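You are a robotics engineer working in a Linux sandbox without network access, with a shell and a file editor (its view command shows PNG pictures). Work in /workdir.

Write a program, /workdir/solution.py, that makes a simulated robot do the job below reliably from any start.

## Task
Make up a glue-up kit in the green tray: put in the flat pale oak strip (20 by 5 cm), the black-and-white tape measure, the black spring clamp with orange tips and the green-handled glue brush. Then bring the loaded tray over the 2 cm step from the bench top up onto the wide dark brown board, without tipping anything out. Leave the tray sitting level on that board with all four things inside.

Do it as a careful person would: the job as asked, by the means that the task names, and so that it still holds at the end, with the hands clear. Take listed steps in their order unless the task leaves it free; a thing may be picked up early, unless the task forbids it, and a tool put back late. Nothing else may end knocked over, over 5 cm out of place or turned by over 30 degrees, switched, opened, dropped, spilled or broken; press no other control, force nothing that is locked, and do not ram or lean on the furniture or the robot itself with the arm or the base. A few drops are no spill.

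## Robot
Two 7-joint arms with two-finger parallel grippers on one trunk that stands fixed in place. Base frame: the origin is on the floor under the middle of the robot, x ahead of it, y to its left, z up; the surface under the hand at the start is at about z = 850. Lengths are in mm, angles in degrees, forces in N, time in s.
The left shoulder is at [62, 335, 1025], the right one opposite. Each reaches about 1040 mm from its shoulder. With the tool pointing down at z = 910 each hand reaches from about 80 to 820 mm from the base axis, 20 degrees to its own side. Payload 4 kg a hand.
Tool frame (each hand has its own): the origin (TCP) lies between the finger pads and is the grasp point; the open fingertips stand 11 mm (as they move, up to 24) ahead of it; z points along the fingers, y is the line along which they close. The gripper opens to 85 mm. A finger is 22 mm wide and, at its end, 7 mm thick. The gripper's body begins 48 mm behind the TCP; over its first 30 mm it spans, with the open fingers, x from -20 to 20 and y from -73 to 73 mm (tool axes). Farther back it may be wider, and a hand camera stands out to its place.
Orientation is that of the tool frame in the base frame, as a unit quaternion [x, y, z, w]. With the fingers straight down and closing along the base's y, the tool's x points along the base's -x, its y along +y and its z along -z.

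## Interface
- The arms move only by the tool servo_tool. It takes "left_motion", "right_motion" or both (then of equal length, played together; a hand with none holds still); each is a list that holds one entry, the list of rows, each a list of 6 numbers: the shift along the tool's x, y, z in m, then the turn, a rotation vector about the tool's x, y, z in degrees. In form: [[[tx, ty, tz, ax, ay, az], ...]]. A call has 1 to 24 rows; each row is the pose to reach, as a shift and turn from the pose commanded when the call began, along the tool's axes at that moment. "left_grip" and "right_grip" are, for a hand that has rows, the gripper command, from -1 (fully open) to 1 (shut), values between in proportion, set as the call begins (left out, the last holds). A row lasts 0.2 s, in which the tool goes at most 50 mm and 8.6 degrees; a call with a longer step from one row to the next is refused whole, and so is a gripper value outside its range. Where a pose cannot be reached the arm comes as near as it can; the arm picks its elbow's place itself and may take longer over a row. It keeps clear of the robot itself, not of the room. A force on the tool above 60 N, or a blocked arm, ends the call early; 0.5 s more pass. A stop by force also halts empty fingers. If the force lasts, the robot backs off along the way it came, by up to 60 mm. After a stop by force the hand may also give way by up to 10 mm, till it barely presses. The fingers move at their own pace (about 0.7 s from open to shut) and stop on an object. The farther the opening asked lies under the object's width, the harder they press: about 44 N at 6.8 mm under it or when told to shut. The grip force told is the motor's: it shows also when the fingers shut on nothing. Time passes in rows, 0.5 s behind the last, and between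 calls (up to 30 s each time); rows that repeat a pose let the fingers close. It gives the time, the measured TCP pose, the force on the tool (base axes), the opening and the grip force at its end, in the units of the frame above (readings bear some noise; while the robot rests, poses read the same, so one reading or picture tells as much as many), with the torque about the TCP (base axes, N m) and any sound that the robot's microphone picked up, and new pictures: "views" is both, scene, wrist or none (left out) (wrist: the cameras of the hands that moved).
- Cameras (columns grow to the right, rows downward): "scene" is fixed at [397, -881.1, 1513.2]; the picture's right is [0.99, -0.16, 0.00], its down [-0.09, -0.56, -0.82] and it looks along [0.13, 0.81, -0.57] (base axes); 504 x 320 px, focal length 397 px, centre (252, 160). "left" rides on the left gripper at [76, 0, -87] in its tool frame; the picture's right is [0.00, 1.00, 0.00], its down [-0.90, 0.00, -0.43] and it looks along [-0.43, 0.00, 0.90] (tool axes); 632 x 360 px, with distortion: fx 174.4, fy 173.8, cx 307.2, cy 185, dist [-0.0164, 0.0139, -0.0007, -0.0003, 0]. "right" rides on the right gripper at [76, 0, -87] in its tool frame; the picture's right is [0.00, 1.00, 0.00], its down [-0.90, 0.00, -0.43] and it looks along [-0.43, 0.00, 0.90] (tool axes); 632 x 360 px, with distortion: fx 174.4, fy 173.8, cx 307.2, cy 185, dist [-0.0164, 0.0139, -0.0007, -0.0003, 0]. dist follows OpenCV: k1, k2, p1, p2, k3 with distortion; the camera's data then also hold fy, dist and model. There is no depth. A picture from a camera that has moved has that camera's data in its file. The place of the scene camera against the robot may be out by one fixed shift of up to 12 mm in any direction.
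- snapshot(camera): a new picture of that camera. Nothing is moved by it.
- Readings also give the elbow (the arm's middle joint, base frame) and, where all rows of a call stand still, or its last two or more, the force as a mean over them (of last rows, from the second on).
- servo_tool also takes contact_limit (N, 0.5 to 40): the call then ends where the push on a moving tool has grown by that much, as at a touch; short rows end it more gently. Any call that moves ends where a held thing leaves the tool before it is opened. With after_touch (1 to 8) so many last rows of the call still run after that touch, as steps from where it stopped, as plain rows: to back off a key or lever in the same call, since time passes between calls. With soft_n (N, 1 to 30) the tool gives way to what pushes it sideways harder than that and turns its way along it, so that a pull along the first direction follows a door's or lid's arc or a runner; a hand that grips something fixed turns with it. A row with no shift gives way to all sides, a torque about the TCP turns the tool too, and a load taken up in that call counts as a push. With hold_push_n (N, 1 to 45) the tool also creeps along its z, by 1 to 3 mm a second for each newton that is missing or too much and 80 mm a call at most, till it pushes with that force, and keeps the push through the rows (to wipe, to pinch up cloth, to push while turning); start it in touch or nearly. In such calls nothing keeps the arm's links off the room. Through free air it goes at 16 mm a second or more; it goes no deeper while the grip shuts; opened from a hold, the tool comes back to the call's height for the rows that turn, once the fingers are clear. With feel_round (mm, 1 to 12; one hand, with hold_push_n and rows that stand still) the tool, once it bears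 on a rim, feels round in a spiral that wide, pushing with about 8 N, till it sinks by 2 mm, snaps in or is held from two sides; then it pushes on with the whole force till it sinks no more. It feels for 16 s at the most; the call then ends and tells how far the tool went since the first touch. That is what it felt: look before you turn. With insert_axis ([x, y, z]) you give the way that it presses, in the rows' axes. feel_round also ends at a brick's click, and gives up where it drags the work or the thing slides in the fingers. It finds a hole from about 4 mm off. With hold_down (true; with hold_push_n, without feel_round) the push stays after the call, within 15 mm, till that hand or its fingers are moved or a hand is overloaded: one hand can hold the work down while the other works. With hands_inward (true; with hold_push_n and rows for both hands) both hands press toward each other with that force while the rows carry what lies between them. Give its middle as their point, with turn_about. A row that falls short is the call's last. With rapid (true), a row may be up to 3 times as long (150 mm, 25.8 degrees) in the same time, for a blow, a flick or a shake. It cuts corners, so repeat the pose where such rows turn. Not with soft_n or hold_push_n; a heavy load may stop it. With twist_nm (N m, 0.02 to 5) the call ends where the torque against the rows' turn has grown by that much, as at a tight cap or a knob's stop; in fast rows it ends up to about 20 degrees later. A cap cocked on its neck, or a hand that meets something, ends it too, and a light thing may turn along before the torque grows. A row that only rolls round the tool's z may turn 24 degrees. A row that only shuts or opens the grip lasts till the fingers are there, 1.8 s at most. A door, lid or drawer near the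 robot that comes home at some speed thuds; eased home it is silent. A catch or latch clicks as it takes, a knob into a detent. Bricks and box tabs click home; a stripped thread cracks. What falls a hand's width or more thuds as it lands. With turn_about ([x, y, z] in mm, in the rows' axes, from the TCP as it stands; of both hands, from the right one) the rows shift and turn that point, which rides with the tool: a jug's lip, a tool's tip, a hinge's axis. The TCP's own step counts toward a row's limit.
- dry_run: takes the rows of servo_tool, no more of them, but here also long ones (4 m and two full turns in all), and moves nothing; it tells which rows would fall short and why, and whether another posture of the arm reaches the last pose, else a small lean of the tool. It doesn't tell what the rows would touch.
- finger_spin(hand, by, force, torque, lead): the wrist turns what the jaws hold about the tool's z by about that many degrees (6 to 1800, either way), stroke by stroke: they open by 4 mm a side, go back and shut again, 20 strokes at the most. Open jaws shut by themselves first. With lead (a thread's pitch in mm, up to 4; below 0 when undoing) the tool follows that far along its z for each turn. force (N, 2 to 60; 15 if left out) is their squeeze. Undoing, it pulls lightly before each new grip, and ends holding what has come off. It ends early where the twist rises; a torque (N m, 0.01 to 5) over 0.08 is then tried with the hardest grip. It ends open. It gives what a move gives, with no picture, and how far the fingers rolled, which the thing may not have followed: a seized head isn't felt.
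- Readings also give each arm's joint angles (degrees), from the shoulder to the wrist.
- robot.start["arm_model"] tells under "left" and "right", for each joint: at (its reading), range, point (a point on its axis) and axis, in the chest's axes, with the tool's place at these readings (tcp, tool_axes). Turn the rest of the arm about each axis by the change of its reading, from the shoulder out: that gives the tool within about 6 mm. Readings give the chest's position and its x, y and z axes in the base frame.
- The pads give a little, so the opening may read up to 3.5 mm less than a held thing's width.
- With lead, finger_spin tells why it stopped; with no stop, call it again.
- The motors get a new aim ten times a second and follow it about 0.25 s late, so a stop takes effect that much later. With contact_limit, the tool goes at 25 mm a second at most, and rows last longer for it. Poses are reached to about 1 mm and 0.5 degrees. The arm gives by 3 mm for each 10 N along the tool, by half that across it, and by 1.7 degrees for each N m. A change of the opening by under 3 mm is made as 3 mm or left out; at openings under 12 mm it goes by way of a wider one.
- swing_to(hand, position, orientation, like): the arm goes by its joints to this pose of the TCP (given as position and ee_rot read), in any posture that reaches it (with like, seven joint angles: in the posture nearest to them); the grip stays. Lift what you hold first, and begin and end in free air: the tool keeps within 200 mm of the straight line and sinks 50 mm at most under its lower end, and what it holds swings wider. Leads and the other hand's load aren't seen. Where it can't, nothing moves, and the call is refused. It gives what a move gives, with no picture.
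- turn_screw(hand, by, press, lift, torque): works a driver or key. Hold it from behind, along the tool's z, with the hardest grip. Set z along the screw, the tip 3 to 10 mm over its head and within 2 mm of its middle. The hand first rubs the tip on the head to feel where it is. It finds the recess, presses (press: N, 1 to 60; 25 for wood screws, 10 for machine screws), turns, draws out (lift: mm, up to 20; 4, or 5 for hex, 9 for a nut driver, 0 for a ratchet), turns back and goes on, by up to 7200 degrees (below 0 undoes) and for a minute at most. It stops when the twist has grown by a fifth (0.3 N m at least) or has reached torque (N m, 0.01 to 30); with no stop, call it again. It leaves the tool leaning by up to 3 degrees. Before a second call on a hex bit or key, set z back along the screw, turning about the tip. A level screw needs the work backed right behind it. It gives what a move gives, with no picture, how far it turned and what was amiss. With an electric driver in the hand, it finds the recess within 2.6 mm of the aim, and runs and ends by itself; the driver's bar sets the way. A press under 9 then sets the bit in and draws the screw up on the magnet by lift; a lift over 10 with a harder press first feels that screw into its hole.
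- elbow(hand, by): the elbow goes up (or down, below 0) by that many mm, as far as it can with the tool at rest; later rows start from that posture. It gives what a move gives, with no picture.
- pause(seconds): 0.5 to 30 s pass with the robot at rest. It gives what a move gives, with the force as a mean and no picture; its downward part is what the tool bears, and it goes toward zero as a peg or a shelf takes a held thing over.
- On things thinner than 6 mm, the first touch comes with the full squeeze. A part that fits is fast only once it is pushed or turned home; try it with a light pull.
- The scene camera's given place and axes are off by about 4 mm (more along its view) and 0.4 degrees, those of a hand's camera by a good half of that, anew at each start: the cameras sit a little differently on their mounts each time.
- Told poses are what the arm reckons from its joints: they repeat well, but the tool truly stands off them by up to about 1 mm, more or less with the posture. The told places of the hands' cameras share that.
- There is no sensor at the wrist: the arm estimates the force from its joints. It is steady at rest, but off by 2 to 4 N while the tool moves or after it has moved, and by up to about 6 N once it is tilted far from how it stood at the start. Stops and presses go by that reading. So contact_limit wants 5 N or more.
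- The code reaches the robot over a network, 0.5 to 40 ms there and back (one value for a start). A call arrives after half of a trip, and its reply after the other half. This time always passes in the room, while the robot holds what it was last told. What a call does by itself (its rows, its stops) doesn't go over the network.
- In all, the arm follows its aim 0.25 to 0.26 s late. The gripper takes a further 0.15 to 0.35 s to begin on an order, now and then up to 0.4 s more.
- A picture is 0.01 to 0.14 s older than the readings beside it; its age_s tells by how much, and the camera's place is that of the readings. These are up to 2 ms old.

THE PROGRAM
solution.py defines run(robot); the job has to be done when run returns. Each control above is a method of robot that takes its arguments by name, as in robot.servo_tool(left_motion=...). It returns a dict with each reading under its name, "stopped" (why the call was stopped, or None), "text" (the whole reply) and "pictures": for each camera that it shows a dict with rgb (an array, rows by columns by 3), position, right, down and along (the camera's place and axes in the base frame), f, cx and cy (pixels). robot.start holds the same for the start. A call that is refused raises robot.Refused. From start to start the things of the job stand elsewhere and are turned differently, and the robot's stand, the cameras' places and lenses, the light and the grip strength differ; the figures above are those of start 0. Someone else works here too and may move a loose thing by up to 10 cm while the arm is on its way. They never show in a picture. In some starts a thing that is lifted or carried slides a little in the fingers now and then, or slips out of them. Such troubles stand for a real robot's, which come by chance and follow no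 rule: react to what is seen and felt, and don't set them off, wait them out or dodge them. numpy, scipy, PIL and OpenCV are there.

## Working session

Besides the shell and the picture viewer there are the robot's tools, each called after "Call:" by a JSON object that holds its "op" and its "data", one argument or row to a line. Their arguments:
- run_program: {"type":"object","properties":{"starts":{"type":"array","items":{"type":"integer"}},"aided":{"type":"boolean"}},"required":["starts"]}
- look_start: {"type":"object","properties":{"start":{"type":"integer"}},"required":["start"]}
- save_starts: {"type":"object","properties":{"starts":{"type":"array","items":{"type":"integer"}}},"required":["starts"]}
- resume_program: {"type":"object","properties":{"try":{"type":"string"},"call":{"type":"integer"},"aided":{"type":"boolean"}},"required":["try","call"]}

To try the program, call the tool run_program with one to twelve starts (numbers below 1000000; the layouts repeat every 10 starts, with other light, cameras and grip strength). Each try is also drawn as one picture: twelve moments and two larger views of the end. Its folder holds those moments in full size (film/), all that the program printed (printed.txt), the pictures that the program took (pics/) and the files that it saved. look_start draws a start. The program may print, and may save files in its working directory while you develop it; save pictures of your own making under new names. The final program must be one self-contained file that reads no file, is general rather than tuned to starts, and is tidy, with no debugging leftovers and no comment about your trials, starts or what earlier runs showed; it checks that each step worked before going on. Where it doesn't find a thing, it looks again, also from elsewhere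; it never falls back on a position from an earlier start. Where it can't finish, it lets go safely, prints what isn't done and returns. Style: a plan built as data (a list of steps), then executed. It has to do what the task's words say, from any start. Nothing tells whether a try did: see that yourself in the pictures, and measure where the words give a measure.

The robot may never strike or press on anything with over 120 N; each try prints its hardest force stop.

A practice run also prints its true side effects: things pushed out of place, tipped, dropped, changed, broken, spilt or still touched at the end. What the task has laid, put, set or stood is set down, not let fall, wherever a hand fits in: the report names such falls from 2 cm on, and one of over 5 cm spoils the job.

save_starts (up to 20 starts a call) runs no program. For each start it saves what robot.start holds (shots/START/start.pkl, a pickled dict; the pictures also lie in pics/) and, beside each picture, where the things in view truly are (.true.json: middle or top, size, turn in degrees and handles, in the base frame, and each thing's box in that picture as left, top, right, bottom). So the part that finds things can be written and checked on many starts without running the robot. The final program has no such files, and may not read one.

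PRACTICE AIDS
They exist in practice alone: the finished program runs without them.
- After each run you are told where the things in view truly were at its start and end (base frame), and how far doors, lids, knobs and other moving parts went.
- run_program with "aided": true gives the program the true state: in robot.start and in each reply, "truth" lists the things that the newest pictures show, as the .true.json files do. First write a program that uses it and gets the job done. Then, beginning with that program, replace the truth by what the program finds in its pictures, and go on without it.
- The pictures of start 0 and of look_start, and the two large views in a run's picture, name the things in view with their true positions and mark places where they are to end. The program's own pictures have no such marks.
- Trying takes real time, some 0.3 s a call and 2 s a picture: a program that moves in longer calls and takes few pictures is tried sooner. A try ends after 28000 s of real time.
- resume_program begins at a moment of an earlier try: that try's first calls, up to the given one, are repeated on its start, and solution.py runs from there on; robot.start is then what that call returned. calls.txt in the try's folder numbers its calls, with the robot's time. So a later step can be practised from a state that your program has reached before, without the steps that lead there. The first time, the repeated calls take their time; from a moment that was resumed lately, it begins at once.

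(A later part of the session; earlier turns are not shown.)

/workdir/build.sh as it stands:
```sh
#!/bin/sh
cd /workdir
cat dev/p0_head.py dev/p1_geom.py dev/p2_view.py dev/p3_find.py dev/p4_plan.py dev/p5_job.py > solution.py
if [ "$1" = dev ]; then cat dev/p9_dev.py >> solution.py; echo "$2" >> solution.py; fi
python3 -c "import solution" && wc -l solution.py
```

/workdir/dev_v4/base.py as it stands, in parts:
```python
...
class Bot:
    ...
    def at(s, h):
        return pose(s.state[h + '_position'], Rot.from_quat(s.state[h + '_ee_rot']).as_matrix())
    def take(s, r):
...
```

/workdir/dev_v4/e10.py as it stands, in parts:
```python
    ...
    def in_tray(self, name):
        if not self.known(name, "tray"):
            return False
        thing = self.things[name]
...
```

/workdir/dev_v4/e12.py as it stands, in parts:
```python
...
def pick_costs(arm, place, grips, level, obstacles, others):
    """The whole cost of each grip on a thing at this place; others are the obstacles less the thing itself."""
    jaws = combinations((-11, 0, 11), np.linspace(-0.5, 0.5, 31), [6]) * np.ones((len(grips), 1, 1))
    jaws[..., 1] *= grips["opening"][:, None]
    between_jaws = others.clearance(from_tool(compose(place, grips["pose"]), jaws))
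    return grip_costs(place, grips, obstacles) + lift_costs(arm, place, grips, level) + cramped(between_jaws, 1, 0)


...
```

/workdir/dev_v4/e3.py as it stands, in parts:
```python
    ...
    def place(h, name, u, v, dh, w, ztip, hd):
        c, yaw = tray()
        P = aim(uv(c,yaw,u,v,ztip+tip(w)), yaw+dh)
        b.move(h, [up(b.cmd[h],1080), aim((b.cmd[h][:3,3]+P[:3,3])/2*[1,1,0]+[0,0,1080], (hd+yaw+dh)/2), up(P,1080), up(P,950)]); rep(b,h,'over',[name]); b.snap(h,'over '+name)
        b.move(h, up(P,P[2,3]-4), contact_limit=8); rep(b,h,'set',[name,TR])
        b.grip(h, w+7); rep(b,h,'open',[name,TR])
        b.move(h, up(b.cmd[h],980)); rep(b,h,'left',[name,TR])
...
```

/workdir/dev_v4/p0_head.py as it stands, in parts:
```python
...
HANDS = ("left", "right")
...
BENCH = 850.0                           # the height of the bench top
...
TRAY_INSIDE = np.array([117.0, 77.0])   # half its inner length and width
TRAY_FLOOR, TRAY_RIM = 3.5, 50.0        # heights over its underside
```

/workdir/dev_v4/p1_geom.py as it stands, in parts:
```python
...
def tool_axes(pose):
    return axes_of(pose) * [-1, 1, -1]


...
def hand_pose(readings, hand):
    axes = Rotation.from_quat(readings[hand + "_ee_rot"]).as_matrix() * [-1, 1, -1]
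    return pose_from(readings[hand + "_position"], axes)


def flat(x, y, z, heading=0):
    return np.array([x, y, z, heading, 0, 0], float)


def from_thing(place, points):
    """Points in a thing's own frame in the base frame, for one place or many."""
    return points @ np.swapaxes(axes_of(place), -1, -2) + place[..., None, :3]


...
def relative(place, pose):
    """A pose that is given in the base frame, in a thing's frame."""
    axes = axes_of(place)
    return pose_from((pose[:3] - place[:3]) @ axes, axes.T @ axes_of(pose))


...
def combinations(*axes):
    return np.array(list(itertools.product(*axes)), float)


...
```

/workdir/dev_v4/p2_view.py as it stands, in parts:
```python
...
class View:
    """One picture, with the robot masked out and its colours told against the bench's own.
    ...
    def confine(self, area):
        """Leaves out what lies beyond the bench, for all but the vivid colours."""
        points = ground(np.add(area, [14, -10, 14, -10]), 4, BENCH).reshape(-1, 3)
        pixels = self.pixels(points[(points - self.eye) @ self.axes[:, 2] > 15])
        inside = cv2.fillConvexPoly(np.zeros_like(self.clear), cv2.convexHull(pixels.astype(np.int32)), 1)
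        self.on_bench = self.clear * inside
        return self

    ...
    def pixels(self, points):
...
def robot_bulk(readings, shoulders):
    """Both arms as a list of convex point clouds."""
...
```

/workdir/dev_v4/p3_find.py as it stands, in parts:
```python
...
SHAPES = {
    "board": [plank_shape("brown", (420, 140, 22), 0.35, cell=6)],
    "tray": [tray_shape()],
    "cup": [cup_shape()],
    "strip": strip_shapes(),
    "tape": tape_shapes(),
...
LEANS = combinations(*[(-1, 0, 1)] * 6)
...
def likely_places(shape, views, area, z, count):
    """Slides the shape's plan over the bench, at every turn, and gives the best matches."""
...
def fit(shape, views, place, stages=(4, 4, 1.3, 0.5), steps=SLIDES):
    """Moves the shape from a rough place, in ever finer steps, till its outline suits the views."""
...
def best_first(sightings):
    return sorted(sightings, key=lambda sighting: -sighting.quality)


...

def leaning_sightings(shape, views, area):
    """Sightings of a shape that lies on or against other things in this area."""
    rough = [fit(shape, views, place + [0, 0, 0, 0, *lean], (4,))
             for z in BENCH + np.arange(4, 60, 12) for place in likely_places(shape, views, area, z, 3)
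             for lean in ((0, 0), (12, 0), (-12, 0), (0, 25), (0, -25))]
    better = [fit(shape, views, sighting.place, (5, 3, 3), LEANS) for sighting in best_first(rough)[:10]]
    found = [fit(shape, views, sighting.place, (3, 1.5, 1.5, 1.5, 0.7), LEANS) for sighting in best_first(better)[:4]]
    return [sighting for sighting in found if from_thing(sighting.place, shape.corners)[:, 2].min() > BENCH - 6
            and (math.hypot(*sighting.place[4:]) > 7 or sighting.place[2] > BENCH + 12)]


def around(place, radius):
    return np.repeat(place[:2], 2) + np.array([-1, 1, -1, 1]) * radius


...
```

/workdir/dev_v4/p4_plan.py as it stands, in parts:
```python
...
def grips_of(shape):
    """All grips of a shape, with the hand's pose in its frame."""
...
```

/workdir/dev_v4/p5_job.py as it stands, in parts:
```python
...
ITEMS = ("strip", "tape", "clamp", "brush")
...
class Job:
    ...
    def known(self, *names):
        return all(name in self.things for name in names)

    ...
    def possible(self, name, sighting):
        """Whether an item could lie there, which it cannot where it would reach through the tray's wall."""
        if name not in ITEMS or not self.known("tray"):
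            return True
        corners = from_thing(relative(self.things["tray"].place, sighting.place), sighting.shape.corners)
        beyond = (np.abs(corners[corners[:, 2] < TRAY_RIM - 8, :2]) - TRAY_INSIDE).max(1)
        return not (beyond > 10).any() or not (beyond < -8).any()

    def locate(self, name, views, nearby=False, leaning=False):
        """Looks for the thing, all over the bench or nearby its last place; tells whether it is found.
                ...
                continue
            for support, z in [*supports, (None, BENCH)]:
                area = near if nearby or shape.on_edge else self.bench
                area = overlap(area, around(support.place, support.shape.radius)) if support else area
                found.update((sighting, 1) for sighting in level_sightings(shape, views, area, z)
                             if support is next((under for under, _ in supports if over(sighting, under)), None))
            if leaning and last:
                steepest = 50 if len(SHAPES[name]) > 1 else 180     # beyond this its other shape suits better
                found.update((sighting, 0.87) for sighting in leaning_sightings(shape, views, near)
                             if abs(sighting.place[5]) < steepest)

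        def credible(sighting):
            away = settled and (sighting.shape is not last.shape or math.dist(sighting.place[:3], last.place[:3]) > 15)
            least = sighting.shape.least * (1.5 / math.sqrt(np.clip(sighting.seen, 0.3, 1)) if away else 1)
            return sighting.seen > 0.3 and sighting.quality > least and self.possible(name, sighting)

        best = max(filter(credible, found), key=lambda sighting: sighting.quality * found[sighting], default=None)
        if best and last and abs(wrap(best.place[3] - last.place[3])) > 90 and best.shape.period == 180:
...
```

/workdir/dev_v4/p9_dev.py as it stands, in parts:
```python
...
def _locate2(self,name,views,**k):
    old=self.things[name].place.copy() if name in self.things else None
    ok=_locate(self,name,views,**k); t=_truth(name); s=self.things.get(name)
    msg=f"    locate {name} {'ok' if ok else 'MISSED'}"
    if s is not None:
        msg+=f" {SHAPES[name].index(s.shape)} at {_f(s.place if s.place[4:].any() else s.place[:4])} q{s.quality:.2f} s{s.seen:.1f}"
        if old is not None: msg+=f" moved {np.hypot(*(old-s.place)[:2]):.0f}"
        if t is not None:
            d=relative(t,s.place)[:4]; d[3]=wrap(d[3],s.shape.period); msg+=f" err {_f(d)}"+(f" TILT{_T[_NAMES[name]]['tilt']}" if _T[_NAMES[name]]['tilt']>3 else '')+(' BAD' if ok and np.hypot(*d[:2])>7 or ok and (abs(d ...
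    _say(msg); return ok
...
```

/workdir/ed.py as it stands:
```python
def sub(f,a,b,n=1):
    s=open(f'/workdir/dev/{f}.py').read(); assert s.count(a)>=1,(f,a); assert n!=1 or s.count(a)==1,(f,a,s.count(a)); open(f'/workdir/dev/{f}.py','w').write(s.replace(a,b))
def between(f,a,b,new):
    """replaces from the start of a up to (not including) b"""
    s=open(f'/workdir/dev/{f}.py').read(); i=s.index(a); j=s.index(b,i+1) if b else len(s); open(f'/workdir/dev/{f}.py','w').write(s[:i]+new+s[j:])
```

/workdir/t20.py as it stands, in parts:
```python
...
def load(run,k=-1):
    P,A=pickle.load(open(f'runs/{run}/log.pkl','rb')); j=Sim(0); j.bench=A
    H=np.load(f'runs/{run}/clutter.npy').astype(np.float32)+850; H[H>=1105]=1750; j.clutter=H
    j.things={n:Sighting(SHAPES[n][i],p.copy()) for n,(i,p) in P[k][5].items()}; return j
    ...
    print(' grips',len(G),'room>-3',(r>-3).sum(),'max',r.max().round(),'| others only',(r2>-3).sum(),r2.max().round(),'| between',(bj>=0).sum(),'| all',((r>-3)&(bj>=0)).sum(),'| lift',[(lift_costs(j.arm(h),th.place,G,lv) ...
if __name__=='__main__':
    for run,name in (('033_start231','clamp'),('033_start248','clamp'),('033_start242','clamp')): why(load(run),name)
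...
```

```bash
cd /workdir; python3 - <<'E'
from t20 import *
rows=[]
for run,k0 in (('045_start299',-13),('045_start297',None)):
    P,A=pickle.load(open(f'runs/{run}/log.pkl','rb'))
    if k0 is None:
        L=open(f'runs/{run}/dev.txt').read().split('\n'); i=[i for i,l in enumerate(L) if 'INJECT clamp' in l][0]; k0=int([l for l in L[i:] if 'snap' in l][0].split('pic')[1])
    pk=[]
    for p in P[k0:][:13]:
        t=p[4].get(NAMES['clamp'])
        if not t: continue
        v=View(p[2],[]); c=v.pixels(np.array(t['centre']))
        if not(40<c[0]<v.clear.shape[1]-40 and 40<c[1]<v.clear.shape[0]-40): continue
        pk.append(cv2.resize(cv2.getRectSubPix(np.ascontiguousarray(p[2]['rgb'][...,::-1]),(150,150),tuple(map(float,c))),None,fx=2,fy=2,interpolation=cv2.INTER_CUBIC)); T=t
    print(run,T,len(pk),{n:(i,p.round().tolist()) for n,(i,p) in P[k0+5][5].items() if n in('clamp','tray')})
    pk=(pk+[pk[0]*0]*5)[:5]; rows.append(np.hstack(pk))
cv2.imwrite('v/m.png',np.vstack(rows))
E
grep -vE "snap|^  #" runs/045_start297/dev.txt | cut -c1-140 | sed -n '/INJECT clamp/,$p' | grep -E "clamp|SETB|brush" | head -30
```

```text
045_start299 {'name': 'spring clamp', 'centre': [375.0, -133.0, 887.0], 'size': [152.0, 43.0, 23.0], 'yaw': 33.0, 'tilt': 24, 'foot_top_z': [845.0, 930.0], 'handles': [[358.0, -170.0, 874.0]]} 8 {'tray': (0, [394.0, -227.0, 850.0, 28.0, 0.0, 0.0]), 'clamp': (0, [381.0, -149.0, 850.0, 40.0, 0.0, 0.0])}
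045_start297 {'name': 'spring clamp', 'centre': [449.0, -243.0, 911.0], 'size': [152.0, 43.0, 23.0], 'yaw': -67.0, 'tilt': 64, 'foot_top_z': [864.0, 959.0], 'handles': [[424.0, -210.0, 905.0]]} 5 {'tray': (0, [445.0, -273.0, 850.0, 97.0, 0.0, 0.0]), 'clamp': (0, [431.0, -236.0, 850.0, -73.0, 0.0, 0.0])}
INJECT clamp 0.86 428,-236,952,-72,0.2,-0.1
SETBACK in carry injected drop
    locate clamp MISSED 0 at 431,-236,850,-73 q0.00 s0.0 moved 0 err -14,7.4,-14,-5.6 TILT64
    locate brush ok 0 at 420,322,850,148 q0.63 s3.6 moved 0 err -1.7,-2.5,0.0,0.1
    locate clamp MISSED 0 at 431,-236,850,-73 q0.00 s0.0 moved 0 err -14,7.4,-14,-5.6 TILT64
    locate clamp MISSED 0 at 431,-235,850,-73 q0.00 s0.0 moved 0 err -14,7.6,-14,-5.6 TILT64
    locate brush ok 0 at 419,323,850,148 q0.65 s5.6 moved 1 err -1.0,-2.7,0.0,0.1
    locate clamp MISSED 0 at 431,-235,850,-73 q0.00 s0.0 moved 0 err -14,7.6,-14,-5.6 TILT64
    locate clamp MISSED 0 at 431,-236,850,-73 q0.00 s0.0 moved 0 err -14,7.4,-14,-5.6 TILT64
    locate brush ok 0 at 419,323,850,149 q0.62 s7.3 moved 0 err -1.0,-2.7,0.0,0.6
    locate clamp MISSED 0 at 431,-236,850,-73 q0.00 s0.0 moved 0 err -14,7.4,-14,-5.6 TILT64
APPROACH clamp
SETBACK in approach neither hand can bring the clamp to its place
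    locate clamp MISSED 0 at 431,-236,850,-73 q0.00 s0.0 moved 0 err -14,7.4,-14,-5.6 TILT64
    locate brush ok 0 at 419,323,850,148 q0.63 s3.6 moved 0 err -1.0,-2.7,0.0,0.1
    locate clamp MISSED 0 at 431,-236,850,-73 q0.00 s0.0 moved 0 err -14,7.4,-14,-5.6 TILT64
APPROACH brush
    locate brush ok 0 at 420,320,850,148 q0.67 s1.7 moved 3 err -3.1,-0.9,0.0,0.1
GRASP brush left grip -0.8,0.0,29,0.0,-15 open 38 goal 401,-275,872,97 
    locate brush ok 0 at 420,320,850,148 q0.65 s1.0 moved 1 err -3.1,-0.3,0.0,0.1
CARRY brush left grip -0.8,0.0,29,0.0,-15 open 38 goal 401,-275,872,97 
SET_DOWN brush left grip -0.8,0.0,29,0.0,-15 open 38 goal 402,-275,872,97 
LOOK_AGAIN left brush
    locate brush ok 0 at 404,-275,872,98 q0.56 s2.0 moved 1 err -2.1,-1.0,0.5,0.3 TILT11
    locate clamp MISSED 0 at 433,-237,850,-73 q0.00 s0.0 moved 0 err -14,10.0,-15,-8.1 TILT69
    locate clamp MISSED 0 at 914,-258,872,129 q0.00 s0.0 moved 0 err -15,4.8,-14,-7.8 TILT64
    locate brush ok 0 at 929,-208,894,-57 q0.50 s2.0 moved 5 err -2.3,6.5,0.5,2.8 TILT11
```

View /workdir/v/m.png

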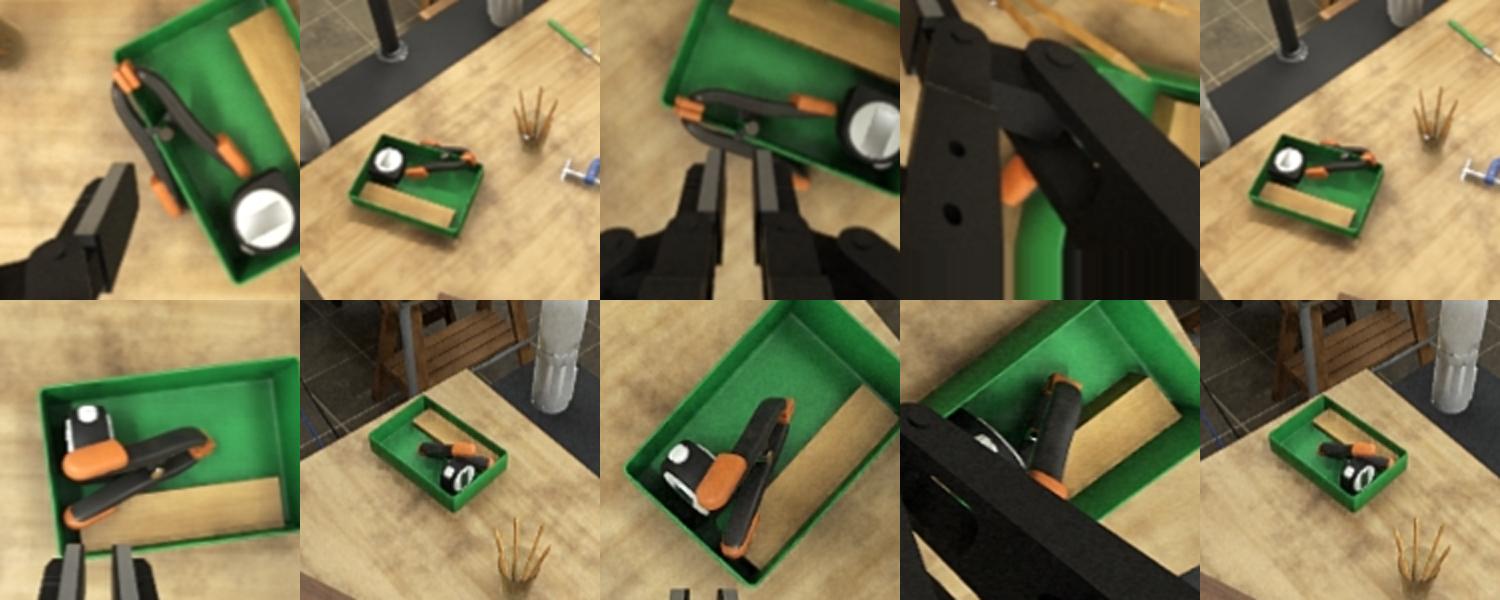

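```bash
cd /workdir; cat > t32.py <<'E'
# leaning cases from logs: the first survey after each drop
from t20 import *
import glob,re
def cases():
    for f in sorted(glob.glob('runs/0[2-4]*/dev.txt')):
        run=f.split('/')[1]; L=open(f).read().split('\n')
        for i,l in enumerate(L):
            if l.startswith('RECOVER') and re.search('injected|left the tool',L[i-1]):
                name=[x for x in L[:i] if x.startswith('GRASP')][-1].split()[1]
                loc=[x for x in L[i:] if x.startswith(f'    locate {name}')]; pics=[x for x in L[i:] if 'snap' in x][:5]
                if not loc or name=='tray' or len(pics)<5 or 'scene' not in pics[4]: continue
                m=re.search(r'TILT(\d+)',loc[0]); t=int(m[1]) if m else 0
                if min(t%90,90-t%90)>6 or 'MISSED' in loc[0]: yield run,name,int(pics[4].split('pic')[1]),t
def views(P,A,k):
    vs=[]
    for p in P[k-4:k+1]:
        pic=dict(p[2]); ax=tool_axes(hand_pose(p[3],p[1])) if p[1] in HANDS else np.eye(3); pic['position']=pic['position']+ax@p[7][p[1]]; vs.append(View(pic,robot_bulk(p[3],SH)).confine(A))
    return vs
def state(run,name,k):
    P,A=pickle.load(open(f'runs/{run}/log.pkl','rb')); j=load(run,k); j.fallen.add(name); vs=views(P,A,k); j.locate('tray',vs)
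    return j,vs,[p[4][NAMES[name]] for p in P[k-4:k+1] if NAMES[name] in p[4]][-1]
if __name__=='__main__':
    C=list(cases()); part=int(sys.argv[1]); C=[c for c in C if len(sys.argv)<3 or c[1] in sys.argv[2:]]
    for run,name,k,t in C[part::2]:
        j,vs,T=state(run,name,k); t0=time.time(); ok=j.locate(name,vs,leaning=True); dt=time.time()-t0; s=j.things[name]
        c=from_thing(s.place,np.array([[0,21.5 if name=='clamp' else 0,s.shape.height/2]]))[0]
        if name=='clamp': c=min((from_thing(s.place,np.array([[0,y,12]]))[0] for y in(21.5,-21.5)),key=lambda c:np.linalg.norm(c-T['centre']))
        G=grips_of(s.shape); pk=min(j.pick_costs(name,h,G).min() for h in HANDS)
        print(run[:3],run[9:],name,'tilt',t,'OK' if ok else 'MISS',SHAPES[name].index(s.shape),s.place[2:].round(),f'q{s.quality:.2f} err {np.linalg.norm(c-T["centre"]):.0f} {dt:.0f}s pick {pk:.0f}','IN' if j.in_tray(name) else '',flush=True)
E
(timeout 560 python3 t32.py 0 > /tmp/a0 2>&1 &  timeout 560 python3 t32.py 1 > /tmp/a1 2>&1; wait); sort -k3,3 -k1,2 /tmp/a0 /tmp/a1
```

```text
029 235 brush tilt 84 OK 0 [854. 274.   0.   0.] q0.30 err 96 2s pick 68 IN
043 280 brush tilt 10 OK 0 [888.  47.   8. -17.] q0.46 err 3 3s pick 2 IN
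043 288 brush tilt 17 OK 0 [878. 278.  17.   5.] q0.57 err 3 2s pick 0 
029 231 clamp tilt 13 OK 0 [870. 122.   7.  11.] q0.35 err 3 6s pick 57 IN
029 235 clamp tilt 27 OK 0 [887.  90.  25.   2.] q0.41 err 3 5s pick 0 
033 231 clamp tilt 28 OK 0 [883. 326. -19. -20.] q0.31 err 4 6s pick 84 
033 242 clamp tilt 48 OK 0 [878. 325. -13. -41.] q0.33 err 3 5s pick 94 IN
033 246 clamp tilt 29 OK 0 [880. 262. -10. -27.] q0.33 err 4 7s pick 5 
033 247 clamp tilt 20 OK 0 [879.  93.  21.  -2.] q0.43 err 3 7s pick 4 IN
033 248 clamp tilt 43 OK 0 [891. 284.  12.  37.] q0.28 err 2 5s pick 88 
045 290 clamp tilt 10 OK 0 [902. 262.  -8. -10.] q0.26 err 4 6s pick 0 
045 291 clamp tilt 23 OK 0 [882. 312. -22.  -6.] q0.26 err 3 7s pick 1 
045 294 clamp tilt 35 OK 0 [896. 125. -24.  11.] q0.32 err 13 6s pick 2 
045 297 clamp tilt 64 MISS 0 [850. -73.   0.   0.] q0.00 err 51 7s pick inf IN
045 298 clamp tilt 40 OK 0 [891.  95.  18.  11.] q0.31 err 2 7s pick 1 IN
045 299 clamp tilt 24 MISS 0 [850.  40.   0.   0.] q0.00 err 26 7s pick 87 
029 235 strip tilt 14 OK 0 [878.  83.  13.   6.] q0.70 err 2 9s pick 5 
040 251 strip tilt 14 OK 0 [878. -52. -13.   2.] q0.69 err 2 12s pick 0 IN
043 280 strip tilt 18 OK 0 [882.  -1. -18.   1.] q0.57 err 1 12s pick 3 
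043 281 strip tilt 115 OK 1 [851. -50.  -0.  22.] q0.56 err 2 12s pick 14 
043 283 strip tilt 17 OK 0 [872.  92.   9.  15.] q0.53 err 2 12s pick 30 
043 286 strip tilt 9 OK 0 [865. -44. -10.  -2.] q0.51 err 2 12s pick 6 
043 288 strip tilt 8 OK 0 [864.  56.   7.  -5.] q0.54 err 3 10s pick 1 
045 293 strip tilt 8 OK 0 [863.  71.   8.   0.] q0.49 err 1 13s pick 0 
045 297 strip tilt 16 OK 0 [880.  98.  15.  -2.] q0.68 err 2 12s pick 1 
045 298 strip tilt 14 OK 0 [877.  95.  13.  -2.] q0.70 err 1 12s pick 1 IN
026 225 tape tilt 103 OK 0 [850.  49.   0.   0.] q0.38 err 2 6s pick 0 
029 231 tape tilt 101 OK 0 [864.   4.  12.   0.] q0.40 err 10 6s pick 0 IN
029 235 tape tilt 124 OK 0 [860. 180.  13.   2.] q0.53 err 6 5s pick 0 IN
045 292 tape tilt 156 OK 0 [ 877. -108.   20.   23.] q0.56 err 21 5s pick inf IN
045 293 tape tilt 132 OK 0 [ 854. -151.    0.    0.] q0.37 err 6 6s pick 60 IN
045 298 tape tilt 101 OK 0 [850.  12.   0.   0.] q0.37 err 3 6s pick 0 
```

```bash
cd /workdir; python3 - <<'E'
from ed import *
between('p5_job','    def possible(self, name, sighting):','    def locate(','''    def possible(self, name, sighting):
        """Whether an item could lie there, which it cannot where a piece of it would reach through the tray's wall."""
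        if name not in ITEMS or not self.known("tray"):
            return True
        place = relative(self.things["tray"].place, sighting.place)
        pieces = [from_thing(place, solid) for solid in sighting.shape.solids]
        beyond = [(np.abs(corners[corners[:, 2] < TRAY_RIM - 8, :2]) - TRAY_INSIDE).max(1) for corners in pieces]
        return not any((piece > 10).any() and (piece < -8).any() for piece in beyond)

''')
E
cat > t33.py <<'E'
from t32 import *
for run,k in [(c[0],c[2]) for c in cases() if c[0] in('045_start297','045_start299') and c[1]=='clamp']:
    j,vs,T=state(run,'clamp',k); sh=SHAPES['clamp'][0]; last=j.things['clamp']; print(run,T,last.place.round())
    F=leaning_sightings(sh,vs,around(last.place,140)); print([(f.place.round().tolist(),round(float(f.quality),2),j.possible('clamp',f)) for f in F])
    R=[fit(sh,vs,flat(*last.place[:2],z,last.place[3])+[0,0,0,0,*lean],(6,)) for z in(870,890) for lean in combinations((-25,0,25),(-60,-25,0,25,60))]
    B=[fit(sh,vs,s.place,(5,3,3),LEANS) for s in best_first(R)[:10]]; F=[fit(sh,vs,s.place,(3,1.5,1.5,1.5,.7),LEANS) for s in best_first(B)[:4]]
    print([(f.place.round().tolist(),round(float(f.quality),2),j.possible('clamp',f)) for f in F])
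E
python3 t33.py
```

```text
045_start297 {'name': 'spring clamp', 'centre': [449.0, -243.0, 911.0], 'size': [152.0, 43.0, 23.0], 'yaw': -67.0, 'tilt': 64, 'foot_top_z': [864.0, 959.0], 'handles': [[424.0, -210.0, 905.0]]} [ 431. -236.  850.  -73.    0.    0.]
[([401.0, -244.0, 866.0, 107.0, 7.0, 0.0], 0.14, True), ([401.0, -247.0, 868.0, 108.0, -12.0, 7.0], 0.12, True), ([401.0, -247.0, 877.0, 108.0, 0.0, 25.0], 0.11, True)]
[([446.0, -234.0, 889.0, -66.0, -21.0, 59.0], 0.27, True), ([445.0, -235.0, 887.0, -66.0, -21.0, 59.0], 0.27, True), ([430.0, -247.0, 899.0, -64.0, -30.0, 5.0], 0.2, True), ([444.0, -231.0, 889.0, -67.0, -13.0, 58.0], 0.21, True)]
045_start299 {'name': 'spring clamp', 'centre': [375.0, -133.0, 887.0], 'size': [152.0, 43.0, 23.0], 'yaw': 33.0, 'tilt': 24, 'foot_top_z': [845.0, 930.0], 'handles': [[358.0, -170.0, 874.0]]} [ 381. -149.  850.   40.    0.    0.]
[([392.0, -149.0, 878.0, 32.0, 24.0, -3.0], 0.39, True), ([392.0, -149.0, 878.0, 32.0, 24.0, -3.0], 0.39, True), ([392.0, -148.0, 879.0, 32.0, 24.0, -2.0], 0.39, True), ([389.0, -149.0, 878.0, 34.0, 13.0, 2.0], 0.32, True)]
[([392.0, -149.0, 878.0, 32.0, 24.0, -3.0], 0.39, True), ([391.0, -149.0, 878.0, 32.0, 24.0, -2.0], 0.39, True), ([388.0, -149.0, 884.0, 33.0, 20.0, 12.0], 0.38, True), ([391.0, -147.0, 878.0, 31.0, 28.0, 6.0], 0.35, True)]
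```

```bash
cd /workdir; python3 - <<'E'
from ed import *
between('p3_find','def leaning_sightings','    found = [fit(shape, views, sighting.place, (3, 1.5','''def leaning_sightings(shape, views, area, last):
    """Sightings of a shape that lies on or against other things in this area, or steeply so at its last place."""
    gentle = [place + [0, 0, 0, 0, *lean] for z in BENCH + np.arange(4, 60, 12)
              for place in likely_places(shape, views, area, z, 3)
              for lean in ((0, 0), (12, 0), (-12, 0), (0, 25), (0, -25))]
    steep = combinations(last[:1], last[1:2], (BENCH + 20, BENCH + 40), last[3:4], (-25, 0, 25), range(-60, 61, 30))
    rough = [sighting for places, count in ((gentle, 10), (steep, 6))
             for sighting in best_first(fit(shape, views, place, (4,)) for place in places)[:count]]
    better = [fit(shape, views, sighting.place, (5, 3, 3), LEANS) for sighting in rough]
''')
sub('p5_job','leaning_sightings(shape, views, near)\n','leaning_sightings(shape, views, near, last.place)\n')
E
(timeout 560 python3 t32.py 0 > /tmp/a0 2>&1 &  timeout 560 python3 t32.py 1 > /tmp/a1 2>&1; wait); sort -k3,3 -k1,2 /tmp/a0 /tmp/a1
```

```text
029 235 brush tilt 84 OK 0 [854. 274.   0.   0.] q0.30 err 96 3s pick 68 IN
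043 280 brush tilt 10 OK 0 [888.  47.   8. -17.] q0.46 err 3 3s pick 2 IN
043 288 brush tilt 17 OK 0 [878. 278.  17.   5.] q0.57 err 3 3s pick 0 
029 231 clamp tilt 13 OK 0 [870. 122.   7.  11.] q0.35 err 3 9s pick 57 IN
029 235 clamp tilt 27 OK 0 [887.  90.  26.   5.] q0.42 err 3 8s pick 3 
033 231 clamp tilt 28 OK 0 [884. -34. -20. -21.] q0.31 err 4 9s pick 84 
033 242 clamp tilt 48 OK 0 [879. -35. -16. -44.] q0.35 err 3 8s pick 92 IN
033 246 clamp tilt 29 OK 0 [880. 262. -10. -27.] q0.33 err 4 9s pick 5 
033 247 clamp tilt 20 OK 0 [879.  93.  21.  -2.] q0.43 err 3 9s pick 4 IN
033 248 clamp tilt 43 OK 0 [891. 284.  12.  37.] q0.28 err 2 7s pick 88 
045 290 clamp tilt 10 OK 0 [901. -97.  -7. -10.] q0.26 err 3 7s pick 0 
045 291 clamp tilt 23 OK 0 [882. -49. -22.  -7.] q0.26 err 3 8s pick 1 
045 294 clamp tilt 35 OK 0 [892. 131. -33.  16.] q0.38 err 4 8s pick 4 
045 297 clamp tilt 64 OK 0 [890. -66. -22.  60.] q0.27 err 2 8s pick 81 IN
045 298 clamp tilt 40 OK 0 [901.  90.  34.  10.] q0.38 err 10 8s pick 1 
045 299 clamp tilt 24 OK 0 [878.  32.  24.  -3.] q0.39 err 2 8s pick 3 
029 235 strip tilt 14 OK 0 [878.  83.  13.   6.] q0.70 err 2 13s pick 5 
040 251 strip tilt 14 OK 0 [878. -52. -13.   2.] q0.69 err 2 15s pick 0 IN
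043 280 strip tilt 18 OK 0 [882.  -1. -18.   1.] q0.57 err 1 16s pick 3 
043 281 strip tilt 115 OK 1 [851. -50.  -0.  22.] q0.56 err 2 16s pick 14 
043 283 strip tilt 17 OK 0 [872.  92.   9.  15.] q0.53 err 2 15s pick 30 
043 286 strip tilt 9 OK 0 [865. -44. -10.  -2.] q0.51 err 2 15s pick 6 
043 288 strip tilt 8 OK 0 [864.  55.   7.  -3.] q0.54 err 2 13s pick 1 
045 293 strip tilt 8 OK 0 [863.  71.   8.   0.] q0.49 err 1 14s pick 0 
045 297 strip tilt 16 OK 0 [880.  98.  15.  -2.] q0.68 err 2 13s pick 1 
045 298 strip tilt 14 OK 0 [877.  95.  13.  -2.] q0.70 err 1 12s pick 1 IN
026 225 tape tilt 103 OK 0 [850.  49.   0.   0.] q0.38 err 2 7s pick 0 
029 231 tape tilt 101 OK 0 [864.   4.  12.   0.] q0.40 err 10 7s pick 0 IN
029 235 tape tilt 124 OK 0 [860. 180.  13.   2.] q0.53 err 6 6s pick 0 IN
045 292 tape tilt 156 OK 0 [ 877. -108.   20.   23.] q0.56 err 21 6s pick inf IN
045 293 tape tilt 132 OK 0 [ 854. -151.    0.    0.] q0.37 err 6 6s pick 60 IN
045 298 tape tilt 101 OK 0 [850.  12.   0.   0.] q0.37 err 3 7s pick 0 
```

```bash
cd /workdir; python3 - <<'E'
from t32 import *
for run,name,k,t in cases():
    if run=='029_start235' and name=='brush':
        j,vs,T=state(run,name,k); print(T, 'tray',j.things['tray'].place.round(), 'last',j.things['brush'].place.round()); j.locate(name,vs,leaning=True); print(j.things['brush'].place.round(),j.things['brush'].quality)
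        pk=[]
        for v in vs:
            c=v.pixels(np.array(T['centre']))
            pk.append(cv2.resize(cv2.getRectSubPix(np.ascontiguousarray(v.lens['rgb'][...,::-1]),(150,150),tuple(map(float,c))),None,fx=2,fy=2,interpolation=cv2.INTER_CUBIC))
        cv2.imwrite('v/m.png',np.hstack(pk))
E
./build.sh; awk 'length>120{print FILENAME": "FNR}' solution.py; python3 -m pyflakes solution.py 2>&1 | head; grep -nE "print\(|open\(|pickle|truth|TODO|start [0-9]" solution.py; grep -n "#" solution.py | grep -v "# ----" | cut -c1-160
```

```text
{'name': 'glue brush', 'centre': [324.0, -119.0, 901.0], 'size': [195.0, 16.0, 12.0], 'yaw': -101.0, 'tilt': 84, 'foot_top_z': [872.0, 931.0]} tray [ 362. -202.  850.  104.    0.    0.] last [ 326. -113.  850.  -90.    0.    0.]
[ 353. -201.  854.  274.    0.    0.] 0.30432763885357866
1603 solution.py
python3.13: No module named pyflakes
539:def footprint(corners, origin, cell, size):
578:            inside = np.max([footprint(c @ spin(2, -yaw), -half * cell, cell, (2 * half + 1,) * 2) for c in parts], 0)
657:        inside = footprint(view.pixels(corners), 0, 1, view.clear.shape) * view.mask(colour)
715:    return footprint(corners, MAP_ORIGIN, MAP_CELL, MAP_SIZE)
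1587:            print("Done: the tray stands on the board with all four things in it.")
1596:            print(f"Setback while trying to {step.text}: {setback}")
1603:            print("Not done:", step.text)
22:BENCH = 850.0                           # the height of the bench top
23:WORK_AREA = (100, 1250, -650, 800)      # where the bench is looked for: x from, x to, y from, y to
24:FREE_AIR = 1100.0                       # at this height a hand is clear of all that stands on the bench
25:LOOK_BACK = 90.0                        # this far before a grip the hand stops for a look
26:RELEASE = 8.0                           # the jaws open by this much to let go
28:TRAY_INSIDE = np.array([117.0, 77.0])   # half its inner length and width
29:TRAY_FLOOR, TRAY_RIM = 3.5, 50.0        # heights over its underside
33:# A pose is [x, y, z, heading, tilt, roll]. A hand's heading is the bearing of the tool's -x (away from its
34:# camera), its tilt leans the fingers toward that bearing and its roll leans them along the closing line.
35:# A thing's pose, its place, is that of the middle of its underside.
210:WASHED_OUT = 251    # from this value of green on, a pixel has lost its colour
313:                if kind == "oak":       # where the picture is washed out, one pale wood looks like another
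318:# Each rule takes a pixel's lightness, redness and blueness as logarithms against the bench's colour.
383:    play: float = 0     # how far along the line the grip may lie
386:    roll: float = 0     # the thing is carried turned about the line by this much, to make up for its sag
387:    slim: bool = False  # the jaws may close level however the thing leans, since it turns to suit them
393:    parts: list             # (colour, corners of a convex part in the thing's frame)
394:    least: float            # the share of its outline that the pictures must bear out
395:    solids: list = None     # its convex pieces, where these differ from the parts
397:    period: float = 180     # it looks the same after this turn
398:    marks: tuple = ()       # (colour, its usual share of the thing's area at the least)
399:    by_edges: bool = False  # fitted by any edges rather than by those of its colour
400:    on_edge: bool = False   # only a fall gets it so; it is sought near its last place and has to be laid flat
401:    cell: float = 3         # the pitch of the search for it
402:    turns: tuple = (0,)     # turns to try where its plan tells little
491:# Each thing has one shape for each way it can lie.
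513:    quality: float = 0      # the share of its outline that the pictures bear out
514:    seen: float = 0         # how many whole outlines were in view
784:    misses: list    # poses at which it has failed
802:DETOUR = 0.05       # the cost of carrying a thing by a millimetre
803:STOPOVER = 25       # the cost of setting an item down on its way to take a better grip
804:TILTS = {0: 0, -15: 3, -25: 6, -35: 10, -45: 16, 15: 4, 25: 9, 35: 16}      # tilt: its cost
987:        self.offsets = {"scene": np.zeros(3)}       # camera: its true place less its told one, in its mount's axes
1048:# The tray's axis along which an item makes room for the others, and how far from the middle it has to keep.
1064:    final: bool     # the goal is where the thing is to end, not a stop on the way
1070:        self.things = {}        # name: its latest sighting
1073:        self.out = set(HANDS)   # the hands that are not parked
1074:        self.held = None        # the move whose thing is in the hand
1075:        self.fallen = set()     # things that have slipped from the hand and not been taken up again
1076:        self.trying = None      # the hand, and its pose, with which a thing is about to be taken or set down
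1077:        self.misses = {hand: [] for hand in HANDS}      # such poses at which that has failed
1169:                steepest = 50 if len(SHAPES[name]) > 1 else 180     # beyond this its other shape suits better
1417:                self.look(move.hand, [], ["board"])     # the tray may hide it
```

View /workdir/v/m.png

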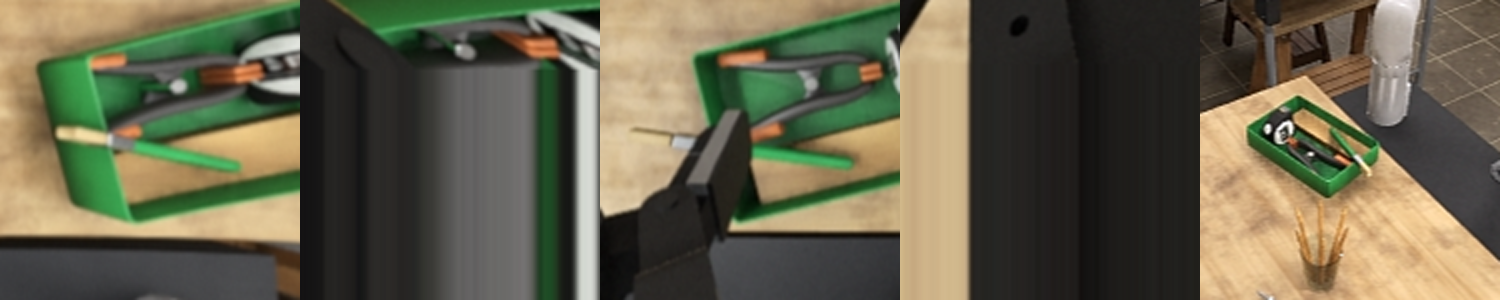

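```bash
cd /workdir && ls && ls dev && wc -l solution.py dev/*.py && cat build.sh
```

```text
a.txt
b.txt
build.sh
col.py
data.py
dev
dev_v1
dev_v2
dev_v3
dev_v4
ed.py
flips.py
lg.sh
mont.py
pics
proj.py
runs
sh.py
shots
solution.py
solution_v2_10of10.py
start0
t1.py
t10.py
t11.py
t12.py
t13.py
t14.py
t15.py
t16.py
t17.py
t18.py
t19.py
t2.py
t20.py
t21.py
t22.py
t23.py
t24.py
t25.py
t26.py
t27.py
t28.py
t29.py
t3.py
t30.py
t31.py
t32.py
t33.py
t4.py
t5.py
t6.py
t7.py
t8.py
t9.py
tr.py
v
vdev.py
base.py
e1.py
e10.py
e11.py
e12.py
e13.py
e14.py
e15.py
e2.py
e3.py
e4.py
e5.py
e6.py
e7.py
e8.py
e9.py
p0_head.py
p1_geom.py
p2_view.py
p3_find.py
p4_plan.py
p5_job.py
p9_dev.py
  1603 solution.py
    64 dev/base.py
    25 dev/e1.py
    50 dev/e10.py
    32 dev/e11.py
    72 dev/e12.py
    28 dev/e13.py
    16 dev/e14.py
    13 dev/e15.py
    24 dev/e2.py
    45 dev/e3.py
    44 dev/e4.py
    20 dev/e5.py
    27 dev/e6.py
    24 dev/e7.py
    18 dev/e8.py
    26 dev/e9.py
    31 dev/p0_head.py
   176 dev/p1_geom.py
   168 dev/p2_view.py
   331 dev/p3_find.py
   267 dev/p4_plan.py
   630 dev/p5_job.py
    86 dev/p9_dev.py
  3820 total
#!/bin/sh
cd /workdir
cat dev/p0_head.py dev/p1_geom.py dev/p2_view.py dev/p3_find.py dev/p4_plan.py dev/p5_job.py > solution.py
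if [ "$1" = dev ]; then cat dev/p9_dev.py >> solution.py; echo "$2" >> solution.py; fi
python3 -c "import solution" && wc -l solution.py
```

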